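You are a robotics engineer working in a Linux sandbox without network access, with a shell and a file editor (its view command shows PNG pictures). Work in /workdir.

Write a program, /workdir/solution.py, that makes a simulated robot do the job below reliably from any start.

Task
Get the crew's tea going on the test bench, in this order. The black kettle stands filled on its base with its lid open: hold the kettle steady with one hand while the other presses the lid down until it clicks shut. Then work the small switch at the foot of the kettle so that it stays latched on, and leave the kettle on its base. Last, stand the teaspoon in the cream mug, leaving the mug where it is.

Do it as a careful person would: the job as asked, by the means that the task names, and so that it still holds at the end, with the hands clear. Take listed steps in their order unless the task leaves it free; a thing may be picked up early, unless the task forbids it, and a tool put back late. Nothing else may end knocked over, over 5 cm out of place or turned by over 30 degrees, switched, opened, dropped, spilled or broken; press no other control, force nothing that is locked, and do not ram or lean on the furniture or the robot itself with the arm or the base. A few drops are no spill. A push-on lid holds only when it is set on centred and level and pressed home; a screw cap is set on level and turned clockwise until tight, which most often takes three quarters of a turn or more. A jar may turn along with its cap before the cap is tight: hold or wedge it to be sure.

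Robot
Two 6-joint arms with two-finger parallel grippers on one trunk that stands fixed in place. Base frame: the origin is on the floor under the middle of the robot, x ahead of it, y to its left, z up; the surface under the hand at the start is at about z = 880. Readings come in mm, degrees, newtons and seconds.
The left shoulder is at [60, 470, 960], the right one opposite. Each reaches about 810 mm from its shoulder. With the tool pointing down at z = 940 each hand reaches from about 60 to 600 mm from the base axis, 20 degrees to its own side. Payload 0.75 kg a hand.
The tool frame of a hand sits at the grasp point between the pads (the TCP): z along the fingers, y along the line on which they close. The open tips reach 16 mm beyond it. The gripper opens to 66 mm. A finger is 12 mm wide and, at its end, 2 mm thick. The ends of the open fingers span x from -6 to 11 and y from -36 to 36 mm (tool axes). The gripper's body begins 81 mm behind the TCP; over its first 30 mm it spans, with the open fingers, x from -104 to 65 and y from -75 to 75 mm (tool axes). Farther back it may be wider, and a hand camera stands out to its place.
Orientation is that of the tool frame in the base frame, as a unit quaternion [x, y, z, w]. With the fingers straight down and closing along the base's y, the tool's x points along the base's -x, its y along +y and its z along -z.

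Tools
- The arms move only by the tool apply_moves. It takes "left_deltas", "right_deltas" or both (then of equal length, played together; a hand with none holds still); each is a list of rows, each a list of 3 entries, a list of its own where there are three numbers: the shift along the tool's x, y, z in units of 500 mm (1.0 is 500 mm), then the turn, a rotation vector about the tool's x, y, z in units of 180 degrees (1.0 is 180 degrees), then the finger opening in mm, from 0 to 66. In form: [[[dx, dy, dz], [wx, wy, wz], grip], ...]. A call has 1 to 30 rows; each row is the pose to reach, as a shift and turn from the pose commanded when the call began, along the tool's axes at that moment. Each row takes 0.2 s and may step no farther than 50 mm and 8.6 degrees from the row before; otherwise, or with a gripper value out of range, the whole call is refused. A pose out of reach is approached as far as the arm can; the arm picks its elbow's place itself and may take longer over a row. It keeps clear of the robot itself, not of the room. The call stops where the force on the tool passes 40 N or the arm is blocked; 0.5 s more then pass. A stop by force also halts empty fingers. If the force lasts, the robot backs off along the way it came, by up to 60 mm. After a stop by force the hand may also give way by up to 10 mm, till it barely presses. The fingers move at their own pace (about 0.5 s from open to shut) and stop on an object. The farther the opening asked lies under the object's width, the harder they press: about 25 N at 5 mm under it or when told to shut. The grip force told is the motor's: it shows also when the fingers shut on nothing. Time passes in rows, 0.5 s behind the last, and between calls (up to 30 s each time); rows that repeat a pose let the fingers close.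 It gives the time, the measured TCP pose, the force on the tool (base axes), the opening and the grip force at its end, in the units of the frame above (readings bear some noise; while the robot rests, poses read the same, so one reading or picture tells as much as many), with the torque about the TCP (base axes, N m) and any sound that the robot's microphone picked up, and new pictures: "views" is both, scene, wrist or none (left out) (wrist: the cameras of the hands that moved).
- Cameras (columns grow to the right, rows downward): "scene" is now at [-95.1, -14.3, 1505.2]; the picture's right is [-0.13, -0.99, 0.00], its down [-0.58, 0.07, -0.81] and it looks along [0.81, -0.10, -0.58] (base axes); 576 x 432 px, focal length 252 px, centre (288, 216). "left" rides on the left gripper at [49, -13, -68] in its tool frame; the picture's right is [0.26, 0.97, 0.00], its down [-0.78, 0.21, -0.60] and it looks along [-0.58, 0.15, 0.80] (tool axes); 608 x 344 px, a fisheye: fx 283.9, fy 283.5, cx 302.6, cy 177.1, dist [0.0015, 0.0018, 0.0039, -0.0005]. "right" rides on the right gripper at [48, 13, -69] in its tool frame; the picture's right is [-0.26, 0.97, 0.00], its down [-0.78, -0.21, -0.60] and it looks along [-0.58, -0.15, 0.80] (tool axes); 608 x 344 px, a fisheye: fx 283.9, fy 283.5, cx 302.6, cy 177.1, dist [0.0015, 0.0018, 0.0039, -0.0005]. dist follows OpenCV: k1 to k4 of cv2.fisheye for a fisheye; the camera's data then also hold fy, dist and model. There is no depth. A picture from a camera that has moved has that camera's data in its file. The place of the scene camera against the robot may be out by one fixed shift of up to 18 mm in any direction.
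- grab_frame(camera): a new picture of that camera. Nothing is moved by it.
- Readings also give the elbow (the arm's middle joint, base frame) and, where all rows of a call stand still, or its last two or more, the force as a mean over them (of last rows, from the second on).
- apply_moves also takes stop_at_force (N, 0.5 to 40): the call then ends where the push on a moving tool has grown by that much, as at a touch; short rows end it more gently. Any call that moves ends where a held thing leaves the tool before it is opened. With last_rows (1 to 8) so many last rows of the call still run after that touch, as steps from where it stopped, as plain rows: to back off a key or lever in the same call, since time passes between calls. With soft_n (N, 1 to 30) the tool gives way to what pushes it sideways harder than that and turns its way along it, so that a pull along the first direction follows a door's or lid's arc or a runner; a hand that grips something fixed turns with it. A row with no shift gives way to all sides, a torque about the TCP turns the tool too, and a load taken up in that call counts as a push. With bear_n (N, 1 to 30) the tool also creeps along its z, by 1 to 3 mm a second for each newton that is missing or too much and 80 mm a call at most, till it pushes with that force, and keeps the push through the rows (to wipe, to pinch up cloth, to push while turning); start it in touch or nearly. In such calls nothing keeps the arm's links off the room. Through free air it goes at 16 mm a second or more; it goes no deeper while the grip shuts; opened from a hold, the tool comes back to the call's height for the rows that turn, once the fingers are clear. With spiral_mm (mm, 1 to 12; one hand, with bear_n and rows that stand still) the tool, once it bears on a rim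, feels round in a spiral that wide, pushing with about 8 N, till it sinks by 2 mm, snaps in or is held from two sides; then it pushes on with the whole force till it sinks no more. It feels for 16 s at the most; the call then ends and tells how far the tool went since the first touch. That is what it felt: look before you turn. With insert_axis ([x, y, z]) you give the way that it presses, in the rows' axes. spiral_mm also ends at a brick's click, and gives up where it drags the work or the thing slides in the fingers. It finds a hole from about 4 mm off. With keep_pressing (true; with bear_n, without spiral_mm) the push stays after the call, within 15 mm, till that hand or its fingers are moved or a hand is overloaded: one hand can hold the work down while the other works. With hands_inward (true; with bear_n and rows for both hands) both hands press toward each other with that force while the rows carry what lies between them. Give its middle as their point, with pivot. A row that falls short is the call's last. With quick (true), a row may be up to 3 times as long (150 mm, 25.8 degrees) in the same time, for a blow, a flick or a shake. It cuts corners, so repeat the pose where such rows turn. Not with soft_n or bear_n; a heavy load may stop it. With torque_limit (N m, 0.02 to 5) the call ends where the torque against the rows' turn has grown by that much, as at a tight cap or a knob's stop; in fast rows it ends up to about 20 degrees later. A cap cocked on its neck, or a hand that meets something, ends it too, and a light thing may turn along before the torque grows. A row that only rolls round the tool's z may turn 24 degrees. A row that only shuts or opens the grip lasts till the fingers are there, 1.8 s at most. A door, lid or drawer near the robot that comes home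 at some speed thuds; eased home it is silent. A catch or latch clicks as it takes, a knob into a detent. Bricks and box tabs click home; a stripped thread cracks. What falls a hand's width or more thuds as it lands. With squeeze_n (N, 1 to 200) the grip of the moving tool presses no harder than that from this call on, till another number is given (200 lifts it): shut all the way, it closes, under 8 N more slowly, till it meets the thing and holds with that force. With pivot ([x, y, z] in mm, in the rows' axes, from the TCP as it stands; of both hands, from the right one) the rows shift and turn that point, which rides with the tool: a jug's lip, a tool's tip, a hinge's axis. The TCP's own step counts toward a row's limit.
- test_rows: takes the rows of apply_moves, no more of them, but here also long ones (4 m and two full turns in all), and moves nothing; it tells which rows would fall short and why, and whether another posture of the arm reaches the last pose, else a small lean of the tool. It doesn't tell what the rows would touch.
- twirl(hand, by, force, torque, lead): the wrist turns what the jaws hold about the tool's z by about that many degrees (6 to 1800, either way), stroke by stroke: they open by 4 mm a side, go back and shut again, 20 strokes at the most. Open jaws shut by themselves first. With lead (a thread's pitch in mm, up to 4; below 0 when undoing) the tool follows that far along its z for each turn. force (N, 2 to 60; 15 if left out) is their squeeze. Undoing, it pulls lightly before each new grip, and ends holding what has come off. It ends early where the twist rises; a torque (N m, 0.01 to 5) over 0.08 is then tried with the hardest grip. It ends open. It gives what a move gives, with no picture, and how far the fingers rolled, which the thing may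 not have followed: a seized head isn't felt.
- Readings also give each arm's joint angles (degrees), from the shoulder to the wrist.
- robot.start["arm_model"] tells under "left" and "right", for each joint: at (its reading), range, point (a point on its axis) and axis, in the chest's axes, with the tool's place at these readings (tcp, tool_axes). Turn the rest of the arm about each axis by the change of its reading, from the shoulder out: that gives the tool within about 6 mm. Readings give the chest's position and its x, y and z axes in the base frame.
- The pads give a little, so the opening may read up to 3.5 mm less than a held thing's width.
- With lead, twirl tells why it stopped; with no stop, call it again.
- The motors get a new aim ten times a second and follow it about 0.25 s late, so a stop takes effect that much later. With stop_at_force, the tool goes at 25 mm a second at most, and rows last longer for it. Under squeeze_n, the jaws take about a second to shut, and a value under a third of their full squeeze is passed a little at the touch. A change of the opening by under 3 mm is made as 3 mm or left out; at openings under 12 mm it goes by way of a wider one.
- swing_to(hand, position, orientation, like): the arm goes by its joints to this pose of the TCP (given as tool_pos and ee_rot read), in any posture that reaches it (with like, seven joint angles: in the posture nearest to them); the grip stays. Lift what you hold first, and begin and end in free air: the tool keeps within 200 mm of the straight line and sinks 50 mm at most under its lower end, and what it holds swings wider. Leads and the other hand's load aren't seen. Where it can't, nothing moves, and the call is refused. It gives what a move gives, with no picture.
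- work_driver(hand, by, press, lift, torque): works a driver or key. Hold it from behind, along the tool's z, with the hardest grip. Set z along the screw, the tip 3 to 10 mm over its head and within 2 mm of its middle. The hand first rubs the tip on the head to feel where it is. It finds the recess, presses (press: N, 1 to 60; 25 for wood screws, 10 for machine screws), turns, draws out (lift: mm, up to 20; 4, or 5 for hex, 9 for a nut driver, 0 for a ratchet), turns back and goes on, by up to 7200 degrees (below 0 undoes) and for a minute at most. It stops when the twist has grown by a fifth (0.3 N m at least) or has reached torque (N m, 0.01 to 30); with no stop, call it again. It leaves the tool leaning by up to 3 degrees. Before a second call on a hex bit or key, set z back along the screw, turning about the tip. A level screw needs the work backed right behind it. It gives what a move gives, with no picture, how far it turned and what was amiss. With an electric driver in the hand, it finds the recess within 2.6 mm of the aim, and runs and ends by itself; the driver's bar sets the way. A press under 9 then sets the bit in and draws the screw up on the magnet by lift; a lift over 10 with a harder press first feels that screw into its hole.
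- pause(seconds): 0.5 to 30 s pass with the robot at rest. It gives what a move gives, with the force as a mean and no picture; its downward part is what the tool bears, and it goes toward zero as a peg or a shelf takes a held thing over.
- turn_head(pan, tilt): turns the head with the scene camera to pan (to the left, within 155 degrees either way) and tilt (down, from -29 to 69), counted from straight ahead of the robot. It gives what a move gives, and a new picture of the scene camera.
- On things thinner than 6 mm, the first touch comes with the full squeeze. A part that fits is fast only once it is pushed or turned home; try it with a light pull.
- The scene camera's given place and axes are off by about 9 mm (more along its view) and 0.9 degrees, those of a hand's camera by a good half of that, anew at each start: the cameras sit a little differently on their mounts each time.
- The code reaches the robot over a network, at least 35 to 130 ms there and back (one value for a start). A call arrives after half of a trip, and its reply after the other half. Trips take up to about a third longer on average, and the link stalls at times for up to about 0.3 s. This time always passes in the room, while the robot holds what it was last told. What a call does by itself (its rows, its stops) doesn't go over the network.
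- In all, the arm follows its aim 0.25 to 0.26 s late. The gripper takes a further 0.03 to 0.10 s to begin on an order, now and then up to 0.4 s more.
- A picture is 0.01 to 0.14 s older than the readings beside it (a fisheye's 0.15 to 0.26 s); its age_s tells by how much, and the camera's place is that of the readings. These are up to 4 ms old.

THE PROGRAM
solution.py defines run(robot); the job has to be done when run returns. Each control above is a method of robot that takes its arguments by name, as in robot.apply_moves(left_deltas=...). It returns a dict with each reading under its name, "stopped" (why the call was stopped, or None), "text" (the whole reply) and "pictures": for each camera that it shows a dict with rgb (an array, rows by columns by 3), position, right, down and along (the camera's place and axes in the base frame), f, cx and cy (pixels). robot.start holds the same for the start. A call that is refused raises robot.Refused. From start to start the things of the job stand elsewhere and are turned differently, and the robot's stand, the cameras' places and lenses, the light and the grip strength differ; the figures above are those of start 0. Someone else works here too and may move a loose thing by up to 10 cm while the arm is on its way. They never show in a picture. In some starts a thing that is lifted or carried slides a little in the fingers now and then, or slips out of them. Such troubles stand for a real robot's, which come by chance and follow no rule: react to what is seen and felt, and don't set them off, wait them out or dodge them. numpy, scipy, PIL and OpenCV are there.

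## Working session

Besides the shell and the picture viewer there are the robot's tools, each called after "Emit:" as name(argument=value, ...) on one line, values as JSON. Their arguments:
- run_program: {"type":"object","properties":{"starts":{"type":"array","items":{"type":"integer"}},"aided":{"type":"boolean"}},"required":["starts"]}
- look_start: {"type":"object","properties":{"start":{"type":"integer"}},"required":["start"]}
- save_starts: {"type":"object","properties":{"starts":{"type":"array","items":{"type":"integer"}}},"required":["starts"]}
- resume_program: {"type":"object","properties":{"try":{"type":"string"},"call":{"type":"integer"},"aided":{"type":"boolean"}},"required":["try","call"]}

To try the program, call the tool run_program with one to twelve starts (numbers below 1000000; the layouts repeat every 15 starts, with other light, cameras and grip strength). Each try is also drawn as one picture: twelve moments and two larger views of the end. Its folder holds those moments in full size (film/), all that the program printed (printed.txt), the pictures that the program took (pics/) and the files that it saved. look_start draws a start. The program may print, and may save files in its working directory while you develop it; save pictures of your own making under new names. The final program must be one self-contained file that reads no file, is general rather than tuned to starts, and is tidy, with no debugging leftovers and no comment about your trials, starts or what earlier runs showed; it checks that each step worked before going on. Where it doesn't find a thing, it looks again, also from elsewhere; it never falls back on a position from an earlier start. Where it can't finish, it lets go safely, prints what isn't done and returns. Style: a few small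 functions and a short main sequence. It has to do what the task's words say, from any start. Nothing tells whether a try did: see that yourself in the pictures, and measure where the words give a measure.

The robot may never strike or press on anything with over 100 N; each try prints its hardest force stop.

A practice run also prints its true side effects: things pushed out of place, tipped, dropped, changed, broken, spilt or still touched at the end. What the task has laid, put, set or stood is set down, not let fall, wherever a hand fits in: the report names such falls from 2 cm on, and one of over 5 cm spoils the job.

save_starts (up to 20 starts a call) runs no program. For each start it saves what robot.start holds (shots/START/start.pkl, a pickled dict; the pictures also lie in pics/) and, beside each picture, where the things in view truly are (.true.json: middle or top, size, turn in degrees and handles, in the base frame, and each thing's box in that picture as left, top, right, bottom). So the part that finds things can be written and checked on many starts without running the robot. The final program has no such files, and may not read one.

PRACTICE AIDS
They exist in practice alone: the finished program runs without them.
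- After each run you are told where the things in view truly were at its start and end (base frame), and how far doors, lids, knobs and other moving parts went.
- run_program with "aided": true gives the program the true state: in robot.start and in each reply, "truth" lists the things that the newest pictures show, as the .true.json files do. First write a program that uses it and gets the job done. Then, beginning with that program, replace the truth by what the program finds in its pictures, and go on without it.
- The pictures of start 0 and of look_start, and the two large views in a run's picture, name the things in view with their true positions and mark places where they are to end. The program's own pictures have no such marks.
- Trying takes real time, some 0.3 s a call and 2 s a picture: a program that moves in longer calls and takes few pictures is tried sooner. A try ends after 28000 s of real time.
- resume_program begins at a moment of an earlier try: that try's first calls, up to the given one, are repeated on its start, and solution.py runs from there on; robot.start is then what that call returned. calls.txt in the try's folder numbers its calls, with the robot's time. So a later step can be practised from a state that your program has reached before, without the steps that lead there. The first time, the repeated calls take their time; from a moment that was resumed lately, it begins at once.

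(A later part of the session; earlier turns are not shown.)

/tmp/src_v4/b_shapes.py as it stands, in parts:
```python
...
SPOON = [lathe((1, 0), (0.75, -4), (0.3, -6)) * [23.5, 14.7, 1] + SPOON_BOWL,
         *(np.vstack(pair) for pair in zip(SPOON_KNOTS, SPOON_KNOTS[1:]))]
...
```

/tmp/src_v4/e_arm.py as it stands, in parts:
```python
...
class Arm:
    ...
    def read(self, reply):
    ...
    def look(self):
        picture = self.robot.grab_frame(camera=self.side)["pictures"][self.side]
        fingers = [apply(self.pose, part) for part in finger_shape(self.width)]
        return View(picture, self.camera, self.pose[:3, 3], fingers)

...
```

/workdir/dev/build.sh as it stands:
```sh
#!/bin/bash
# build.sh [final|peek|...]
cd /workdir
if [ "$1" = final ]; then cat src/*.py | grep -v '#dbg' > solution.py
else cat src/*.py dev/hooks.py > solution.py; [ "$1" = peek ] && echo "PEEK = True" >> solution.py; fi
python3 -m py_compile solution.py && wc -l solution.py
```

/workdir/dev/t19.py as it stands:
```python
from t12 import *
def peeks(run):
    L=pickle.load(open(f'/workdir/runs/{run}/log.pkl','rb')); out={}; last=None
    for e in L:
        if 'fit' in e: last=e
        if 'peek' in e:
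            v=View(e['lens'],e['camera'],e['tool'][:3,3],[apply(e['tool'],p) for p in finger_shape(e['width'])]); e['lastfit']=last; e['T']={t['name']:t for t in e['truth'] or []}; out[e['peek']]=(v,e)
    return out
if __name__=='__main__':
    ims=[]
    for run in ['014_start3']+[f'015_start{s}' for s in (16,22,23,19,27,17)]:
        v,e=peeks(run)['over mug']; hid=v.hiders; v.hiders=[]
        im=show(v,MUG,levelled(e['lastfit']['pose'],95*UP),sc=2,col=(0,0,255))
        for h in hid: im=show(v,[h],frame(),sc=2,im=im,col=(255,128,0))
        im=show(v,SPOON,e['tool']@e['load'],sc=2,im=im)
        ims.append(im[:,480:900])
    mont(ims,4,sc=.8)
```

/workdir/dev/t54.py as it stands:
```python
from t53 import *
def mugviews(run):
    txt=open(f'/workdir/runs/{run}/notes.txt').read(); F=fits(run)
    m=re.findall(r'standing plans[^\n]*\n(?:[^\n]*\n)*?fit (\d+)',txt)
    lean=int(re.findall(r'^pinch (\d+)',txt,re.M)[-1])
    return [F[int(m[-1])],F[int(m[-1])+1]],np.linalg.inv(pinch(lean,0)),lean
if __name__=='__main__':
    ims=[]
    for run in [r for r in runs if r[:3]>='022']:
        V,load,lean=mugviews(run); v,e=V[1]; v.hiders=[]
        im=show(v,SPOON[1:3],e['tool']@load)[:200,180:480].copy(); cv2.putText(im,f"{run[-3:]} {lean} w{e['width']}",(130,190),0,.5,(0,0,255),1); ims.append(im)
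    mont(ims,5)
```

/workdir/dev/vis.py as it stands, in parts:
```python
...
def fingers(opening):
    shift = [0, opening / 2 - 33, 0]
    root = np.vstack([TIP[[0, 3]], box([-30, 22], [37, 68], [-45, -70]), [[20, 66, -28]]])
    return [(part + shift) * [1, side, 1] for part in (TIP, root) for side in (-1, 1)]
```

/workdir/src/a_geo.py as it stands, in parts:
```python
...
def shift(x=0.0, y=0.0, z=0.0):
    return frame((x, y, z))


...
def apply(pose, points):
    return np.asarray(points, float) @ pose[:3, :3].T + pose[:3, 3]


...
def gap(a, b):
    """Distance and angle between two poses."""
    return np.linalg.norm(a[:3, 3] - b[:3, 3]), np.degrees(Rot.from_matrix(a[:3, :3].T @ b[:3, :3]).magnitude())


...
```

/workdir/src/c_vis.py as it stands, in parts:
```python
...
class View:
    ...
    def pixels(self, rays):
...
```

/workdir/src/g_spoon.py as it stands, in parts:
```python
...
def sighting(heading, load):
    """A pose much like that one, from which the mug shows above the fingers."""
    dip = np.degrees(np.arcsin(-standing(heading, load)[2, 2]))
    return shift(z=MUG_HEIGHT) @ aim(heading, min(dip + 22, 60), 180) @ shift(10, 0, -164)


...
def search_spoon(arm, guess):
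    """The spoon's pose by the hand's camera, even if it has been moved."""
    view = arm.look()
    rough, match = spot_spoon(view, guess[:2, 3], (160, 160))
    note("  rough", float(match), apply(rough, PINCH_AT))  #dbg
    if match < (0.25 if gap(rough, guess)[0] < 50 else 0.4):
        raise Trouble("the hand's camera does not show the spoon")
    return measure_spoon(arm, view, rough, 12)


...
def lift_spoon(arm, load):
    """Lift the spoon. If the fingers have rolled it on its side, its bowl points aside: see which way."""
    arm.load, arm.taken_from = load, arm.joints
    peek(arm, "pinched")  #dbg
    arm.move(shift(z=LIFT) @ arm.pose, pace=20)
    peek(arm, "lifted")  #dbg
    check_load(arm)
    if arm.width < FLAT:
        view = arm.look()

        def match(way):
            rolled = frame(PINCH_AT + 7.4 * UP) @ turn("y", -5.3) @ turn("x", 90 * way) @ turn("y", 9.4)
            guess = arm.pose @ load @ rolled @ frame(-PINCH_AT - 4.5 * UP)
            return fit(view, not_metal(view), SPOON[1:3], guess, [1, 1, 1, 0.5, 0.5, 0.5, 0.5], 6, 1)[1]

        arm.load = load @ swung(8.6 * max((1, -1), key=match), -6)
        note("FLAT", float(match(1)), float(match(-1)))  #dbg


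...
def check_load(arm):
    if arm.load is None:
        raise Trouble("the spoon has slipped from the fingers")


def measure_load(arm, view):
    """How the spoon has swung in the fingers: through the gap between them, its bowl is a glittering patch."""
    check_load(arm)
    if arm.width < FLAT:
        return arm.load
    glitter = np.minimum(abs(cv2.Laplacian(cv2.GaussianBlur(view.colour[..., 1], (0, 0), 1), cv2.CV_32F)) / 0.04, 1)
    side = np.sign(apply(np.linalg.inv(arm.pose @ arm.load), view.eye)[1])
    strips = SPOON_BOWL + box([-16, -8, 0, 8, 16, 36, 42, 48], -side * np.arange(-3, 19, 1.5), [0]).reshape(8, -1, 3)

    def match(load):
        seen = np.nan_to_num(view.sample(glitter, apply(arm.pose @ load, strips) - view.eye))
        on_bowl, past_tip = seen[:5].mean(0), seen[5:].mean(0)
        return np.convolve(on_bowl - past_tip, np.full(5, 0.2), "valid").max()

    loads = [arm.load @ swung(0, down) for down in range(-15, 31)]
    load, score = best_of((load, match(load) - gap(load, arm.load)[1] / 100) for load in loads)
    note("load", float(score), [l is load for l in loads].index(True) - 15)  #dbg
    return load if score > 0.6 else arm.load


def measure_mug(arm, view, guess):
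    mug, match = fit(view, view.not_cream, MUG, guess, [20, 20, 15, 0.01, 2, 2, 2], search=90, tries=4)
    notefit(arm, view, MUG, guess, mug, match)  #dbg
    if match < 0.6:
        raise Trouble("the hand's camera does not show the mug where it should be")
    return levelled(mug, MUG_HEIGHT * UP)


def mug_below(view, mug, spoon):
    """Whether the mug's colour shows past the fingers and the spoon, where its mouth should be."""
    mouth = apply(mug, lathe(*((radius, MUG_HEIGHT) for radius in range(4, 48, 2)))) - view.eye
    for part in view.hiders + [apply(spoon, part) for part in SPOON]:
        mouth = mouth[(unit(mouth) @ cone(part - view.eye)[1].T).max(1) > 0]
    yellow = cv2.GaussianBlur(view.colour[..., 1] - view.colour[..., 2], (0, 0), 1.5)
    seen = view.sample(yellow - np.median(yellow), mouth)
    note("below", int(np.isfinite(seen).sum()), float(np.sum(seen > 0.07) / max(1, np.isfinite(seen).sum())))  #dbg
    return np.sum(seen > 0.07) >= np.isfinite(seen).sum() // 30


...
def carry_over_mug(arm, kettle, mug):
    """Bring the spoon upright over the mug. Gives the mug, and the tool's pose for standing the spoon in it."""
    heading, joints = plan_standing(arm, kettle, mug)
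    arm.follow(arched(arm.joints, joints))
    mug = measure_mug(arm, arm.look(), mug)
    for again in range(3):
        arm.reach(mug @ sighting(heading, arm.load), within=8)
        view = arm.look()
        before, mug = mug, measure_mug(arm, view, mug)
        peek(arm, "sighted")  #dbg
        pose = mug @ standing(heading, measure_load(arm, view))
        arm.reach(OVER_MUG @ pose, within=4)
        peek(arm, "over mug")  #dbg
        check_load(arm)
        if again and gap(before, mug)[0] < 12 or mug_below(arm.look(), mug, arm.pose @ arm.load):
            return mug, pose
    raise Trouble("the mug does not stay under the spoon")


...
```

View /tmp/m.png

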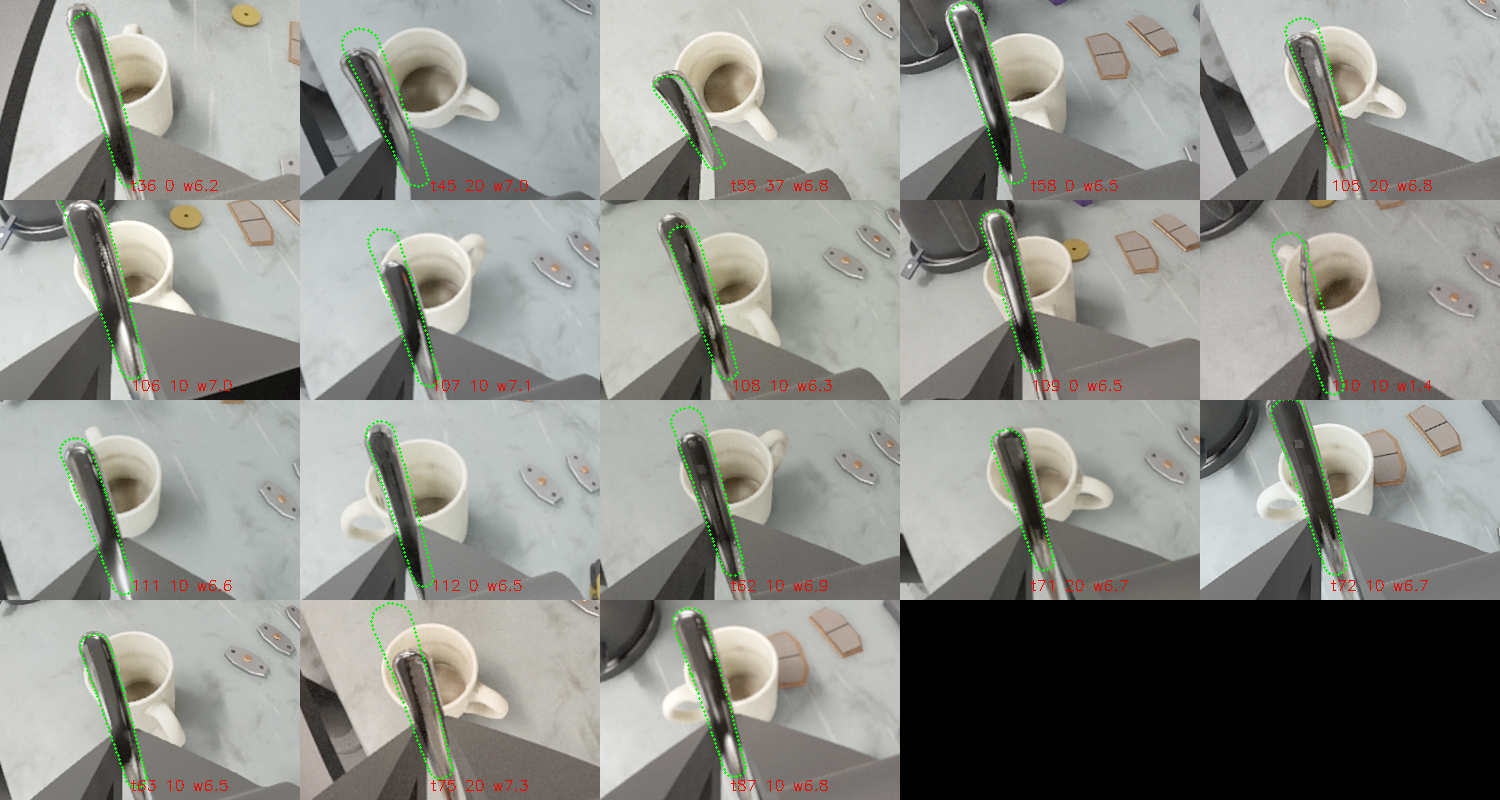

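```bash
cd /workdir; python3 - <<'E'
p='src/g_spoon.py'; s=open(p).read()
s=s.replace('''from which the mug shows above the fingers."""''','''from which the mug shows above the fingers and beside the spoon."""''')
s=s.replace("180) @ shift(10, 0, -164)","180) @ shift(20, -45, -160)")
s=s.replace('''def mug_below(view, mug, spoon):''','''def look_past_spoon(arm):
    check_load(arm)
    view = arm.look()
    view.hiders += [apply(arm.pose @ arm.load, part) for part in SPOON]
    return view


def mug_below(view, mug):''')
s=s.replace("for part in view.hiders + [apply(spoon, part) for part in SPOON]:","for part in view.hiders:")
s=s.replace('''    mug = measure_mug(arm, arm.look(), mug)
    for again''','''    mug = measure_mug(arm, look_past_spoon(arm), mug)
    for again''')
s=s.replace('''        view = arm.look()
        before, mug''','''        view = look_past_spoon(arm)
        before, mug''')
s=s.replace('''        check_load(arm)
        if again and gap(before, mug)[0] < 12 or mug_below(arm.look(), mug, arm.pose @ arm.load):''','''        if mug_below(look_past_spoon(arm), mug) or again and gap(before, mug)[0] < 12:''')
s=s.replace('''its bowl is a glittering patch."""
    check_load(arm)
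''','''its bowl is a glittering patch."""
''')
open(p,'w').write(s)
E
sed -n '/^def carry_over_mug/,/^def stand_spoon/p' src/g_spoon.py; cat dev/t29.py | head -30; cd dev; python3 - <<'E'
from t54 import *
for run in ('023_start112','022_start55','025_start75'):
    V,load,lean=mugviews(run); v,e=V[1]
    for st in (shift(10,0,-164),shift(20,-45,-160)):
        m=e['tool']@np.linalg.inv(st)
        print(run,np.array(v.pixels(m[:3,3]-v.eye)))
E
```

```text
def carry_over_mug(arm, kettle, mug):
    """Bring the spoon upright over the mug. Gives the mug, and the tool's pose for standing the spoon in it."""
    heading, joints = plan_standing(arm, kettle, mug)
    arm.follow(arched(arm.joints, joints))
    mug = measure_mug(arm, look_past_spoon(arm), mug)
    for again in range(3):
        arm.reach(mug @ sighting(heading, arm.load), within=8)
        view = look_past_spoon(arm)
        before, mug = mug, measure_mug(arm, view, mug)
        peek(arm, "sighted")  #dbg
        pose = mug @ standing(heading, measure_load(arm, view))
        arm.reach(OVER_MUG @ pose, within=4)
        peek(arm, "over mug")  #dbg
        if mug_below(look_past_spoon(arm), mug) or again and gap(before, mug)[0] < 12:
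            return mug, pose
    raise Trouble("the mug does not stay under the spoon")


def stand_spoon(survey, arm):
from t19 import *
A=Arm(Fake(0),'right')
for s in range(15):
    d,T=shot(s); k=T['kettle']['centre']; kettle=shift(k[0],k[1]+31,BENCH); mug=frame(mugc(T['mug'])); t=T['teaspoon']
    spoon=shift(t['centre'][0],t['centre'][1],BENCH)@turn('z',t['yaw']); o=[]
    for lean in (0,10,20,30,37):
        r=[]
        for skew in (0,14,-14):
            best=None
            for roll in (100,-100):
                pose = spoon @ pinch(lean, skew); poses = [pose @ shift(z=-150), pose @ shift(z=-60), pose, shift(z=LIFT) @ pose]
                path=A.solve(poses, A.home + [45, 30, 0, 0, -30, roll], margin=8)
                if len(path)==4 and min(j[4] for j in path)>12: best=min(clearance(apply(p,HAND),kettle,mug) for p in poses)
            r.append('-' if best is None else str(int(best)))
        o.append('/'.join(r))
    g=plan_pinch(A,spoon,kettle,mug)
    print(s,t['yaw'],*o,'chosen',g[:2])
023_start112 [303.2  68.6]
023_start112 [358.3  69.1]
022_start55 [298.9  72.3]
022_start55 [352.6  72.4]
025_start75 [309.6  62.1]
025_start75 [367.9  62.9]
```

```bash
cd /workdir; dev/build.sh; cp -r src /tmp/src_v5; cat dev/rep.py
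```

```text
1074 solution.py
from t19 import *
# one line per run: troubles, timing, errors
for run in sys.argv[1:]:
    N=open(f'/workdir/runs/{run}/notes.txt').read().split('\n')
    clicks=[l.split()[2] for l in N if '!!' in l and 'click' in l]
    end=[l for l in N if l.startswith('   mv')][-1].split()[3]
    g=lambda k:[' '.join(l.split()[1:]) for l in N if l.startswith(k)]
    o=[run,'clicks',*clicks,'end',end,'lamp',*g('lamp'),'slant',*g('slant'),'load',*g('load'),'below',*g('below'),'shows',*g('shows'),'minfit',min(float(l.split()[-1]) for l in N if l.startswith('fit'))]
    o+=['rough',*[l.split()[1] for l in N if l.startswith('  rough')],'spoon',*[l.split()[-1] for l in N if l.startswith('survey spoon')]]
    try:
        P=peeks(run)
        for tag in ('over mug','in mug'):
            e=P[tag][1]; t=e['T']['teaspoon']; a,ti=np.radians([t['yaw'],t['tilt']])
            o+=[tag,(np.array(t['centre'])+70*np.array([np.cos(a)*np.cos(ti),np.sin(a)*np.cos(ti),-np.sin(ti)])-mugc(e['T']['mug'])).round().astype(int)]
        o+=['w',P['lifted'][1]['width'],P['in mug'][1]['width']]
    except Exception as x: pass
    print(*o)
    for l in N:
        if l.startswith(('TROUBLE','AGAIN','Traceback')) or ('!!' in l and not l.endswith('click None')): print('     ',l[:200])
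```

Emit:
run_program(starts=[113,114,115,116,117,118,119,127])

```text
start 113: the program ran to its end; ended at 132 s after 74 calls; force stops 0; side effects: none; picture: runs/032_start113/film.png
truly, at the start (base frame, mm): kettle middle [420.0, 19.0, 994.0], turned -90.0 degrees; kettle lid middle [421.0, -3.0, 1152.0], turned to 81.7 degrees (shut 0.0, open 82.0); kettle switch middle [323.0, -5.0, 918.0], turned to 0.0 degrees (shut 0.0, open 14.0); teaspoon middle [317.0, -212.0, 887.0], turned -111.0 degrees; mug middle [469.0, -226.0, 927.0], turned -159.0 degrees; heat gun middle [599.0, 364.0, 908.0], turned -90.0 degrees; piston middle [560.0, 650.0, 902.0], turned -90.0 degrees; chain link middle [614.0, -481.0, 890.0], turned to 0.0 degrees (shut -50.0, open 50.0); chain link middle [617.0, -465.0, 890.0], turned to -0.0 degrees (shut -50.0, open 50.0); chain offcut middle [622.0, -442.0, 890.0], turned -101.0 degrees; chain link middle [626.0, -419.0, 890.0], turned to -0.0 degrees (shut -50.0, open 50.0); fairing fastener middle [590.0, -314.0, 886.0], turned -62.0 degrees; lid middle [660.0, -680.0, 1023.0], turned -90.0 degrees; sleeved sensor adaptor middle [645.0, 565.0, 886.0], turned -86.0 degrees
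truly, at the end (base frame, mm): kettle middle [424.0, 20.0, 994.0], turned -91.0 degrees; kettle lid middle [425.0, 48.0, 1095.0], turned to -0.0 degrees (shut 0.0, open 82.0); kettle switch middle [328.0, -1.0, 909.0], turned to 14.0 degrees (shut 0.0, open 14.0); teaspoon middle [486.0, -194.0, 953.0], turned -103.0 degrees; mug middle [469.0, -226.0, 927.0], turned -159.0 degrees; fairing fastener middle [590.0, -314.0, 886.0], turned -62.0 degrees; chain offcut middle [622.0, -442.0, 890.0], turned -101.0 degrees; fairing fastener middle [650.0, -302.0, 886.0], turned -76.0 degrees; chain link middle [685.0, -419.0, 890.0], turned to 0.0 degrees (shut -50.0, open 50.0); fairing fastener middle [710.0, -290.0, 886.0], turned -90.0 degrees; ride height shim middle [545.0, -90.0, 883.0], turned -90.0 degrees; used brake pad middle [621.0, -130.0, 883.0], turned -102.0 degrees; sample cup middle [690.0, -580.0, 903.0], turned -90.0 degrees; heat gun trigger middle [578.0, 394.0, 907.0], slid to -0.0 (shut 0.0, open 4.0); lid middle [660.0, -680.0, 1023.0], turned -90.0 degrees; heat gun middle [599.0, 364.0, 908.0], turned -90.0 degrees
truly, parts that move: kettle lid turns from 0 (shut) to 82 (open) degrees: 81.7 at the start, -0 to 81.8 on the way, -0 at the end; kettle switch turns from 0 (shut) to 14 (open) degrees: 0 at the start, 0 to 14 on the way, 14 at the end; chain link turns from -50 (shut) to 50 (open) degrees: 0 at the start, 0 to 0 on the way, 0 at the end; chain link turns from -50 (shut) to 50 (open) degrees: -0 at the start, -0 to -0 on the way, -0 at the end; chain link turns from -50 (shut) to 50 (open) degrees: -0 at the start, -0 to -0 on the way, -0 at the end; chain link turns from -50 (shut) to 50 (open) degrees: -0 at the start, -0 to -0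 on the way, 0 at the end; gauge power switch turns from 0 (shut) to 90 (open) degrees: 0 at the start, 0 to 0 on the way, 0 at the end; heat gun trigger slides from 0 (shut) to 4 (open) mm: -0 at the start, -0 to -0 on the way, -0 at the end
The lid is shut, the kettle was switched on and the spoon stands in the mug.

start 114: the program ran to its end; ended at 145 s after 79 calls; force stops 0; side effects: none; picture: runs/032_start114/film.png
truly, at the start (base frame, mm): kettle middle [370.0, 119.0, 994.0], turned -90.0 degrees; kettle lid middle [371.0, 97.0, 1152.0], turned to 81.7 degrees (shut 0.0, open 82.0); kettle switch middle [273.0, 95.0, 918.0], turned to 0.0 degrees (shut 0.0, open 14.0); teaspoon middle [244.0, -134.0, 887.0], turned 86.0 degrees; mug middle [387.0, -189.0, 927.0], turned -28.0 degrees; heat gun trigger middle [528.0, 494.0, 907.0], slid to -0.0 (shut 0.0, open 4.0); heat gun middle [549.0, 464.0, 908.0], turned -90.0 degrees; lid middle [610.0, -580.0, 1023.0], turned -90.0 degrees; chain link middle [564.0, -381.0, 890.0], turned to 0.0 degrees (shut -50.0, open 50.0); chain link middle [567.0, -365.0, 890.0], turned to -0.0 degrees (shut -50.0, open 50.0); brake fluid bottle middle [610.0, -580.0, 954.0], turned -90.0 degrees; tool battery pack middle [580.0, 340.0, 911.0], turned -86.0 degrees; chain offcut middle [572.0, -342.0, 890.0], turned -101.0 degrees; workshop rag middle [500.0, -690.0, 883.0], its own corners [[420.0, -629.0, 881.0], [420.0, -635.0, 883.0], [423.0, -635.0, 884.0], [427.0, -630.0, 886.0]], 27% lying open; kettle base middle [370.0, 150.0, 891.0], turned -90.0 degrees; sample cup middle [640.0, -480.0, 903.0], turned -90.0 degrees
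truly, at the end (base frame, mm): kettle middle [373.0, 119.0, 994.0], turned -89.0 degrees; kettle lid middle [373.0, 147.0, 1095.0], turned to -0.0 degrees (shut 0.0, open 82.0); kettle switch middle [278.0, 95.0, 909.0], turned to 14.0 degrees (shut 0.0, open 14.0); teaspoon middle [373.0, -160.0, 950.0], turned -82.0 degrees; mug middle [386.0, -189.0, 927.0], turned -30.0 degrees; chain link middle [567.0, -365.0, 890.0], turned to -0.0 degrees (shut -50.0, open 50.0); chain link middle [564.0, -381.0, 890.0], turned to 0.0 degrees (shut -50.0, open 50.0); chain offcut middle [572.0, -342.0, 890.0], turned -101.0 degrees; chain link middle [576.0, -319.0, 890.0], turned to -0.0 degrees (shut -50.0, open 50.0); fairing fastener middle [540.0, -214.0, 886.0], turned -62.0 degrees; fairing fastener middle [600.0, -202.0, 886.0], turned -76.0 degrees; heat gun trigger middle [528.0, 494.0, 907.0], slid to -0.0 (shut 0.0, open 4.0); heat gun middle [549.0, 464.0, 908.0], turned -90.0 degrees; lid middle [610.0, -580.0, 1023.0], turned -90.0 degrees; brake fluid bottle middle [610.0, -580.0, 954.0], turned -90.0 degrees; fairing fastener middle [660.0, -190.0, 886.0], turned -90.0 degrees
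truly, parts that move: kettle lid turns from 0 (shut) to 82 (open) degrees: 81.7 at the start, -0 to 82 on the way, -0 at the end; kettle switch turns from 0 (shut) to 14 (open) degrees: 0 at the start, 0 to 14 on the way, 14 at the end; heat gun trigger slides from 0 (shut) to 4 (open) mm: -0 at the start, -0 to -0 on the way, -0 at the end; chain link turns from -50 (shut) to 50 (open) degrees: 0 at the start, 0 to 0 on the way, 0 at the end; chain link turns from -50 (shut) to 50 (open) degrees: -0 at the start, -0 to -0 on the way, -0 at the end; chain link turns from -50 (shut) to 50 (open) degrees: 0 at the start, 0 to 0 on the way, 0 at the end; chain link turns from -50 (shut) to 50 (open) degrees: -0 at the start, -0 to -0 on the way, -0 at the end; chain link turns from -50 (shut) to 50 (open) degrees: 0 at the start, 0 to 0 on the way, 0 at the end
The lid is shut, the kettle was switched on and the spoon stands in the mug.

start 115: the program ran to its end; ended at 140 s after 77 calls; force stops 0; side effects: none; picture: runs/032_start115/film.png
truly, at the start (base frame, mm): kettle middle [370.0, 69.0, 994.0], turned -90.0 degrees; kettle lid middle [371.0, 47.0, 1152.0], turned to 81.7 degrees (shut 0.0, open 82.0); kettle switch middle [273.0, 45.0, 918.0], turned to 0.0 degrees (shut 0.0, open 14.0); teaspoon middle [309.0, -88.0, 887.0], turned 1.0 degrees; mug middle [391.0, -272.0, 927.0], turned -77.0 degrees; heat gun trigger middle [528.0, 444.0, 907.0], slid to -0.0 (shut 0.0, open 4.0); heat gun middle [549.0, 414.0, 908.0], turned -90.0 degrees; lid middle [610.0, -630.0, 1023.0], turned -90.0 degrees; chain link middle [564.0, -431.0, 890.0], turned to 0.0 degrees (shut -50.0, open 50.0); chain link middle [567.0, -415.0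, 890.0], turned to -0.0 degrees (shut -50.0, open 50.0); chain offcut middle [572.0, -392.0, 890.0], turned -101.0 degrees; chain link middle [576.0, -369.0, 890.0], turned to -0.0 degrees (shut -50.0, open 50.0); piston middle [510.0, 700.0, 902.0], turned -90.0 degrees; brake fluid bottle middle [610.0, -630.0, 954.0], turned -90.0 degrees; fairing fastener middle [540.0, -264.0, 886.0], turned -62.0 degrees; tool battery pack middle [580.0, 290.0, 911.0], turned -86.0 degrees
truly, at the end (base frame, mm): kettle middle [374.0, 71.0, 994.0], turned -91.0 degrees; kettle lid middle [375.0, 99.0, 1095.0], turned to -0.0 degrees (shut 0.0, open 82.0); kettle switch middle [277.0, 49.0, 909.0], turned to 14.0 degrees (shut 0.0, open 14.0); teaspoon middle [401.0, -237.0, 951.0], turned -115.0 degrees; mug middle [391.0, -272.0, 927.0], turned -77.0 degrees; heat gun trigger middle [528.0, 444.0, 907.0], slid to -0.0 (shut 0.0, open 4.0); heat gun middle [549.0, 414.0, 908.0], turned -90.0 degrees; fairing fastener middle [540.0, -264.0, 886.0], turned -62.0 degrees; chain offcut middle [572.0, -392.0, 890.0], turned -101.0 degrees; chain link middle [576.0, -369.0, 890.0], turned to -0.0 degrees (shut -50.0, open 50.0); chain link middle [567.0, -415.0, 890.0], turned to -0.0 degrees (shut -50.0, open 50.0); chain link middle [564.0, -431.0, 890.0], turned to 0.0 degrees (shut -50.0, open 50.0); fairing fastener middle [600.0, -252.0, 886.0], turned -76.0 degrees; chain link middle [635.0, -369.0, 890.0], turned to 0.0 degrees (shut -50.0, open 50.0); chain offcut middle [639.0, -392.0, 890.0], turned -81.0 degrees; lid middle [610.0, -630.0, 1023.0], turned -90.0 degrees
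truly, parts that move: kettle lid turns from 0 (shut) to 82 (open) degrees: 81.7 at the start, -0 to 82 on the way, -0 at the end; kettle switch turns from 0 (shut) to 14 (open) degrees: 0 at the start, 0 to 14 on the way, 14 at the end; heat gun trigger slides from 0 (shut) to 4 (open) mm: -0 at the start, -0 to -0 on the way, -0 at the end; chain link turns from -50 (shut) to 50 (open) degrees: 0 at the start, 0 to 0 on the way, 0 at the end; chain link turns from -50 (shut) to 50 (open) degrees: -0 at the start, -0 to -0 on the way, -0 at the end; chain link turns from -50 (shut) to 50 (open) degrees: -0 at the start, -0 to -0 on the way, -0 at the end; chain link turns from -50 (shut) to 50 (open) degrees: -0 at the start, -0 to -0 on the way, -0 at the end; chain link turns from -50 (shut) to 50 (open) degrees: 0 at the start, 0 to 0 on the way, 0 at the end
The lid is shut, the kettle was switched on and the spoon stands in the mug.

start 116: the program ran to its end; ended at 140 s after 79 calls; force stops 0; side effects: none; picture: runs/032_start116/film.png
truly, at the start (base frame, mm): kettle middle [470.0, 69.0, 994.0], turned -90.0 degrees; kettle lid middle [471.0, 47.0, 1152.0], turned to 81.7 degrees (shut 0.0, open 82.0); kettle switch middle [373.0, 45.0, 918.0], turned to 0.0 degrees (shut 0.0, open 14.0); teaspoon middle [360.0, -71.0, 887.0], turned 2.0 degrees; mug middle [500.0, -240.0, 927.0], turned -44.0 degrees; heat gun middle [649.0, 414.0, 908.0], turned -90.0 degrees
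truly, at the end (base frame, mm): kettle middle [470.0, 67.0, 994.0], turned -91.0 degrees; kettle lid middle [471.0, 95.0, 1095.0], turned to -0.0 degrees (shut 0.0, open 82.0); kettle switch middle [374.0, 46.0, 909.0], turned to 14.0 degrees (shut 0.0, open 14.0); teaspoon middle [496.0, -210.0, 950.0], turned -110.0 degrees; mug middle [500.0, -240.0, 927.0], turned -44.0 degrees; fairing fastener middle [640.0, -264.0, 886.0], turned -62.0 degrees; chain offcut middle [672.0, -392.0, 890.0], turned -101.0 degrees; chain link middle [664.0, -431.0, 890.0], turned to 0.0 degrees (shut -50.0, open 50.0); fairing fastener middle [700.0, -252.0, 886.0], turned -76.0 degrees; lid middle [710.0, -630.0, 1023.0], turned -90.0 degrees; sample cup middle [740.0, -530.0, 903.0], turned -90.0 degrees; fairing fastener middle [760.0, -240.0, 886.0], turned -90.0 degrees; heat gun trigger middle [628.0, 444.0, 907.0], slid to -0.0 (shut 0.0, open 4.0); brake fluid bottle middle [710.0, -630.0, 954.0], turned -90.0 degrees; heat gun middle [649.0, 414.0, 908.0], turned -90.0 degrees; ride height shim middle [595.0, -40.0, 883.0], turned -90.0 degrees
truly, parts that move: kettle lid turns from 0 (shut) to 82 (open) degrees: 81.7 at the start, -0 to 82 on the way, -0 at the end; kettle switch turns from 0 (shut) to 14 (open) degrees: 0 at the start, 0 to 14 on the way, 14 at the end; chain link turns from -50 (shut) to 50 (open) degrees: -0 at the start, -0 to -0 on the way, 0 at the end; gauge power switch turns from 0 (shut) to 90 (open) degrees: 0 at the start, 0 to 0 on the way, 0 at the end; heat gun trigger slides from 0 (shut) to 4 (open) mm: -0 at the start, -0 to -0 on the way, -0 at the end; chain link turns from -50 (shut) to 50 (open) degrees: -0 at the start, -0 to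 -0 on the way, -0 at the end; chain link turns from -50 (shut) to 50 (open) degrees: -0 at the start, -0 to -0 on the way, -0 at the end; chain link turns from -50 (shut) to 50 (open) degrees: 0 at the start, 0 to 0 on the way, 0 at the end
The lid is shut, the kettle was switched on and the spoon stands in the mug.

start 117: the program ran to its end; ended at 138 s after 80 calls; force stops 0; side effects: none; picture: runs/032_start117/film.png
truly, at the start (base frame, mm): kettle middle [370.0, 19.0, 994.0], turned -90.0 degrees; kettle lid middle [371.0, -3.0, 1152.0], turned to 81.7 degrees (shut 0.0, open 82.0); kettle switch middle [273.0, -5.0, 918.0], turned to 0.0 degrees (shut 0.0, open 14.0); teaspoon middle [274.0, -247.0, 887.0], turned -62.0 degrees; mug middle [481.0, -160.0, 927.0], turned 179.0 degrees; heat gun trigger middle [528.0, 394.0, 907.0], slid to -0.0 (shut 0.0, open 4.0); heat gun middle [549.0, 364.0, 908.0], turned -90.0 degrees; chain link middle [564.0, -481.0, 890.0], turned to 0.0 degrees (shut -50.0, open 50.0); piston middle [510.0, 650.0, 902.0], turned -90.0 degrees; chain link middle [567.0, -465.0, 890.0], turned to -0.0 degrees (shut -50.0, open 50.0); chain offcut middle [572.0, -442.0, 890.0], turned -101.0 degrees; chain link middle [576.0, -419.0, 890.0], turned to -0.0 degrees (shut -50.0, open 50.0); lid middle [610.0, -680.0, 1023.0], turned -90.0 degrees; fairing fastener middle [540.0, -314.0, 886.0], turned -62.0 degrees; sleeved sensor adaptor middle [595.0, 565.0, 886.0], turned -86.0 degrees; brake fluid bottle middle [610.0, -680.0, 954.0], turned -90.0 degrees
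truly, at the end (base frame, mm): kettle middle [374.0, 20.0, 994.0], turned -91.0 degrees; kettle lid middle [376.0, 48.0, 1095.0], turned to -0.0 degrees (shut 0.0, open 82.0); kettle switch middle [278.0, -1.0, 909.0], turned to 14.0 degrees (shut 0.0, open 14.0); teaspoon middle [503.0, -137.0, 952.0], turned -95.0 degrees; mug middle [481.0, -160.0, 927.0], turned 179.0 degrees; fairing fastener middle [540.0, -314.0, 886.0], turned -62.0 degrees; fairing fastener middle [600.0, -302.0, 886.0], turned -76.0 degrees; chain link middle [576.0, -419.0, 890.0], turned to -0.0 degrees (shut -50.0, open 50.0); chain offcut middle [572.0, -442.0, 890.0], turned -101.0 degrees; chain link middle [567.0, -465.0, 890.0], turned to -0.0 degrees (shut -50.0, open 50.0); used brake pad middle [571.0, -130.0, 883.0], turned -102.0 degrees; fairing fastener middle [660.0, -290.0, 886.0], turned -90.0 degrees; ride height shim middle [495.0, -90.0, 883.0], turned -90.0 degrees; chain link middle [635.0, -419.0, 890.0], turned to 0.0 degrees (shut -50.0, open 50.0); chain link middle [564.0, -481.0, 890.0], turned to 0.0 degrees (shut -50.0, open 50.0); brake pad middle [651.0, -120.0, 884.0], turned -85.0 degrees
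truly, parts that move: kettle lid turns from 0 (shut) to 82 (open) degrees: 81.7 at the start, -0 to 82 on the way, -0 at the end; kettle switch turns from 0 (shut) to 14 (open) degrees: 0 at the start, 0 to 14 on the way, 14 at the end; heat gun trigger slides from 0 (shut) to 4 (open) mm: -0 at the start, -0 to -0 on the way, -0 at the end; chain link turns from -50 (shut) to 50 (open) degrees: 0 at the start, 0 to 0 on the way, 0 at the end; chain link turns from -50 (shut) to 50 (open) degrees: -0 at the start, -0 to -0 on the way, -0 at the end; chain link turns from -50 (shut) to 50 (open) degrees: -0 at the start, -0 to -0 on the way, -0 at the end; chain link turns from -50 (shut) to 50 (open) degrees: 0 at the start, 0 to 0 on the way, 0 at the end; chain link turns from -50 (shut) to 50 (open) degrees: -0 at the start, -0 to -0 on the way, 0 at the end
The lid is shut, the kettle was switched on and the spoon stands in the mug.

start 118: the program ran to its end; ended at 160 s after 96 calls; force stops 1, the hardest at 40 N; side effects: none; picture: runs/032_start118/film.png
truly, at the start (base frame, mm): kettle middle [370.0, 69.0, 994.0], turned -90.0 degrees; kettle lid middle [371.0, 47.0, 1152.0], turned to 81.7 degrees (shut 0.0, open 82.0); kettle switch middle [273.0, 45.0, 918.0], turned to 0.0 degrees (shut 0.0, open 14.0); teaspoon middle [284.0, -153.0, 887.0], turned -73.0 degrees; mug middle [448.0, -145.0, 927.0], turned -92.0 degrees; heat gun trigger middle [528.0, 444.0, 907.0], slid to -0.0 (shut 0.0, open 4.0); heat gun middle [549.0, 414.0, 908.0], turned -90.0 degrees; lid middle [610.0, -630.0, 1023.0], turned -90.0 degrees; chain link middle [564.0, -431.0, 890.0], turned to 0.0 degrees (shut -50.0, open 50.0); chain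 link middle [567.0, -415.0, 890.0], turned to -0.0 degrees (shut -50.0, open 50.0); chain offcut middle [572.0, -392.0, 890.0], turned -101.0 degrees; chain link middle [576.0, -369.0, 890.0], turned to -0.0 degrees (shut -50.0, open 50.0); piston middle [510.0, 700.0, 902.0], turned -90.0 degrees; brake fluid bottle middle [610.0, -630.0, 954.0], turned -90.0 degrees; tool battery pack middle [580.0, 290.0, 911.0], turned -86.0 degrees; fairing fastener middle [540.0, -264.0, 886.0], turned -62.0 degrees
truly, at the end (base frame, mm): kettle middle [368.0, 67.0, 994.0], turned -89.0 degrees; kettle lid middle [368.0, 95.0, 1095.0], turned to -0.0 degrees (shut 0.0, open 82.0); kettle switch middle [272.0, 42.0, 909.0], turned to 14.0 degrees (shut 0.0, open 14.0); teaspoon middle [443.0, -100.0, 953.0], turned -72.0 degrees; mug middle [449.0, -142.0, 927.0], turned -91.0 degrees; fairing fastener middle [540.0, -264.0, 886.0], turned -62.0 degrees; fairing fastener middle [600.0, -252.0, 886.0], turned -76.0 degrees; ride height shim middle [495.0, -40.0, 883.0], turned -90.0 degrees; used brake pad middle [571.0, -80.0, 883.0], turned -102.0 degrees; fairing fastener middle [660.0, -240.0, 886.0], turned -90.0 degrees; chain offcut middle [639.0, -392.0, 890.0], turned -81.0 degrees; heat gun trigger middle [528.0, 444.0, 907.0], slid to -0.0 (shut 0.0, open 4.0); heat gun middle [549.0, 414.0, 908.0], turned -90.0 degrees; brake pad middle [651.0, -70.0, 884.0], turned -85.0 degrees; sample cup middle [640.0, -530.0, 903.0], turned -90.0 degrees; data logger middle [560.0, 70.0, 919.0], turned -82.0 degrees
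truly, parts that move: kettle lid turns from 0 (shut) to 82 (open) degrees: 81.7 at the start, -0 to 81.8 on the way, -0 at the end; kettle switch turns from 0 (shut) to 14 (open) degrees: 0 at the start, 0 to 14 on the way, 14 at the end; heat gun trigger slides from 0 (shut) to 4 (open) mm: -0 at the start, -0 to -0 on the way, -0 at the end; chain link turns from -50 (shut) to 50 (open) degrees: 0 at the start, 0 to 0 on the way, 0 at the end; chain link turns from -50 (shut) to 50 (open) degrees: -0 at the start, -0 to -0 on the way, -0 at the end; chain link turns from -50 (shut) to 50 (open) degrees: -0 at the start, -0 to -0 on the way, -0 at the end; chain link turns from -50 (shut) to 50 (open) degrees: -0 at the start, -0 to -0 on the way, -0 at the end; gauge power switch turns from 0 (shut) to 90 (open) degrees: 0 at the start, 0 to 0 on the way, 0 at the end
the right hand was stopped: stopped in row 1 (right hand): the force on the tool passed its limit at 40 N (the readings are from after the stop); the commanded pose is now the measured one
The lid is shut, the kettle was switched on and the spoon stands in the mug.

start 119: the program ran to its end; ended at 147 s after 79 calls; force stops 0; side effects: none; picture: runs/032_start119/film.png
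truly, at the start (base frame, mm): kettle middle [370.0, 69.0, 994.0], turned -90.0 degrees; kettle lid middle [371.0, 47.0, 1152.0], turned to 81.7 degrees (shut 0.0, open 82.0); kettle switch middle [273.0, 45.0, 918.0], turned to 0.0 degrees (shut 0.0, open 14.0); teaspoon middle [386.0, -124.0, 887.0], turned 92.0 degrees; mug middle [365.0, -278.0, 927.0], turned 69.0 degrees; heat gun trigger middle [528.0, 444.0, 907.0], slid to -0.0 (shut 0.0, open 4.0); heat gun middle [549.0, 414.0, 908.0], turned -90.0 degrees; lid middle [610.0, -630.0, 1023.0], turned -90.0 degrees; chain link middle [564.0, -431.0, 890.0], turned to 0.0 degrees (shut -50.0, open 50.0); chain link middle [567.0, -415.0, 890.0], turned to -0.0 degrees (shut -50.0, open 50.0); chain offcut middle [572.0, -392.0, 890.0], turned -101.0 degrees; chain link middle [576.0, -369.0, 890.0], turned to -0.0 degrees (shut -50.0, open 50.0); piston middle [510.0, 700.0, 902.0], turned -90.0 degrees; brake fluid bottle middle [610.0, -630.0, 954.0], turned -90.0 degrees; tool battery pack middle [580.0, 290.0, 911.0], turned -86.0 degrees; fairing fastener middle [540.0, -264.0, 886.0], turned -62.0 degrees
truly, at the end (base frame, mm): kettle middle [373.0, 70.0, 994.0], turned -91.0 degrees; kettle lid middle [374.0, 98.0, 1095.0], turned to -0.0 degrees (shut 0.0, open 82.0); kettle switch middle [277.0, 49.0, 909.0], turned to 14.0 degrees (shut 0.0, open 14.0); teaspoon middle [374.0, -280.0, 951.0], turned -121.0 degrees; mug middle [366.0, -279.0, 927.0], turned 66.0 degrees; chain link middle [564.0, -431.0, 890.0], turned to 0.0 degrees (shut -50.0, open 50.0); heat gun trigger middle [528.0, 444.0, 907.0], slid to -0.0 (shut 0.0, open 4.0); heat gun middle [549.0, 414.0, 908.0], turned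 -90.0 degrees; fairing fastener middle [540.0, -264.0, 886.0], turned -62.0 degrees; lid middle [610.0, -630.0, 1023.0], turned -90.0 degrees; brake fluid bottle middle [610.0, -630.0, 954.0], turned -90.0 degrees; chain offcut middle [639.0, -392.0, 890.0], turned -81.0 degrees; chain link middle [635.0, -369.0, 890.0], turned to 0.0 degrees (shut -50.0, open 50.0); chain link middle [642.0, -415.0, 890.0], turned to 0.0 degrees (shut -50.0, open 50.0); chain link middle [645.0, -431.0, 890.0], turned to -0.0 degrees (shut -50.0, open 50.0); sample cup middle [640.0, -530.0, 903.0], turned -90.0 degrees
truly, parts that move: kettle lid turns from 0 (shut) to 82 (open) degrees: 81.7 at the start, -0 to 81.9 on the way, -0 at the end; kettle switch turns from 0 (shut) to 14 (open) degrees: 0 at the start, 0 to 14 on the way, 14 at the end; heat gun trigger slides from 0 (shut) to 4 (open) mm: -0 at the start, -0 to -0 on the way, -0 at the end; chain link turns from -50 (shut) to 50 (open) degrees: 0 at the start, 0 to 0 on the way, 0 at the end; chain link turns from -50 (shut) to 50 (open) degrees: -0 at the start, -0 to -0 on the way, -0 at the end; chain link turns from -50 (shut) to 50 (open) degrees: -0 at the start, -0 to -0 on the way, -0 at the end; chain link turns from -50 (shut) to 50 (open) degrees: -0 at the start, -0 to -0 on the way, 0 at the end; chain link turns from -50 (shut) to 50 (open) degrees: 0 at the start, 0 to 0 on the way, 0 at the end
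The lid is shut, the kettle was switched on and the spoon stands in the mug.

start 127: the program ran to its end; ended at 157 s after 79 calls; force stops 0; side effects: none; picture: runs/032_start127/film.png
truly, at the start (base frame, mm): kettle middle [370.0, 119.0, 994.0], turned -90.0 degrees; kettle lid middle [371.0, 97.0, 1152.0], turned to 81.7 degrees (shut 0.0, open 82.0); kettle switch middle [273.0, 95.0, 918.0], turned to 0.0 degrees (shut 0.0, open 14.0); teaspoon middle [362.0, -87.0, 887.0], turned -160.0 degrees; mug middle [394.0, -253.0, 927.0], turned -168.0 degrees; heat gun trigger middle [528.0, 494.0, 907.0], slid to -0.0 (shut 0.0, open 4.0); heat gun middle [549.0, 464.0, 908.0], turned -90.0 degrees; lid middle [610.0, -580.0, 1023.0], turned -90.0 degrees; chain link middle [564.0, -381.0, 890.0], turned to 0.0 degrees (shut -50.0, open 50.0); brake fluid bottle middle [610.0, -580.0, 954.0], turned -90.0 degrees; chain link middle [567.0, -365.0, 890.0], turned to -0.0 degrees (shut -50.0, open 50.0); tool battery pack middle [580.0, 340.0, 911.0], turned -86.0 degrees; workshop rag middle [500.0, -690.0, 883.0], its own corners [[420.0, -629.0, 881.0], [420.0, -635.0, 883.0], [423.0, -635.0, 884.0], [427.0, -630.0, 886.0]], 27% lying open; chain offcut middle [572.0, -342.0, 890.0], turned -101.0 degrees; kettle base middle [370.0, 150.0, 891.0], turned -90.0 degrees; sample cup middle [640.0, -480.0, 903.0], turned -90.0 degrees
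truly, at the end (base frame, mm): kettle middle [366.0, 120.0, 994.0], turned -88.0 degrees; kettle lid middle [365.0, 148.0, 1095.0], turned to -0.0 degrees (shut 0.0, open 82.0); kettle switch middle [271.0, 93.0, 908.0], turned to 14.0 degrees (shut 0.0, open 14.0); teaspoon middle [404.0, -226.0, 952.0], turned -73.0 degrees; mug middle [394.0, -253.0, 927.0], turned -168.0 degrees; chain link middle [564.0, -381.0, 890.0], turned to 0.0 degrees (shut -50.0, open 50.0); chain offcut middle [572.0, -342.0, 890.0], turned -101.0 degrees; fairing fastener middle [540.0, -214.0, 886.0], turned -62.0 degrees; chain link middle [645.0, -381.0, 890.0], turned to -0.0 degrees (shut -50.0, open 50.0); sample cup middle [640.0, -480.0, 903.0], turned -90.0 degrees; brake fluid bottle middle [610.0, -580.0, 954.0], turned -90.0 degrees; fairing fastener middle [600.0, -202.0, 886.0], turned -76.0 degrees; heat gun trigger middle [528.0, 494.0, 907.0], slid to -0.0 (shut 0.0, open 4.0); heat gun middle [549.0, 464.0, 908.0], turned -90.0 degrees; workshop rag middle [500.0, -690.0, 883.0], its own corners [[420.0, -629.0, 881.0], [420.0, -635.0, 883.0], [423.0, -635.0, 884.0], [427.0, -630.0, 886.0]], 27% lying open; fairing fastener middle [660.0, -190.0, 886.0], turned -90.0 degrees
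truly, parts that move: kettle lid turns from 0 (shut) to 82 (open) degrees: 81.7 at the start, -0 to 82 on the way, -0 at the end; kettle switch turns from 0 (shut) to 14 (open) degrees: 0 at the start, 0 to 14 on the way, 14 at the end; heat gun trigger slides from 0 (shut) to 4 (open) mm: -0 at the start, -0 to -0 on the way, -0 at the end; chain link turns from -50 (shut) to 50 (open) degrees: 0 at the start, 0 to 0 on the way, 0 at the end; chain link turns from -50 (shut) to 50 (open) degrees: -0 at the start, -0 to -0 on the way, -0 at the end; chain link turns from -50 (shut) to 50 (open) degrees: 0 at the start, 0 to 0 on the way, 0 at the end; chain link turns from -50 (shut) to 50 (open) degrees: 0 at the start, 0 to 0 on the way, 0 at the end; spacers drawer slides from 0 (shut) to 426 (open) mm: 0 at the start, 0 to 0 on the way, 0 at the end
The lid is shut, the kettle was switched on and the spoon stands in the mug.
```

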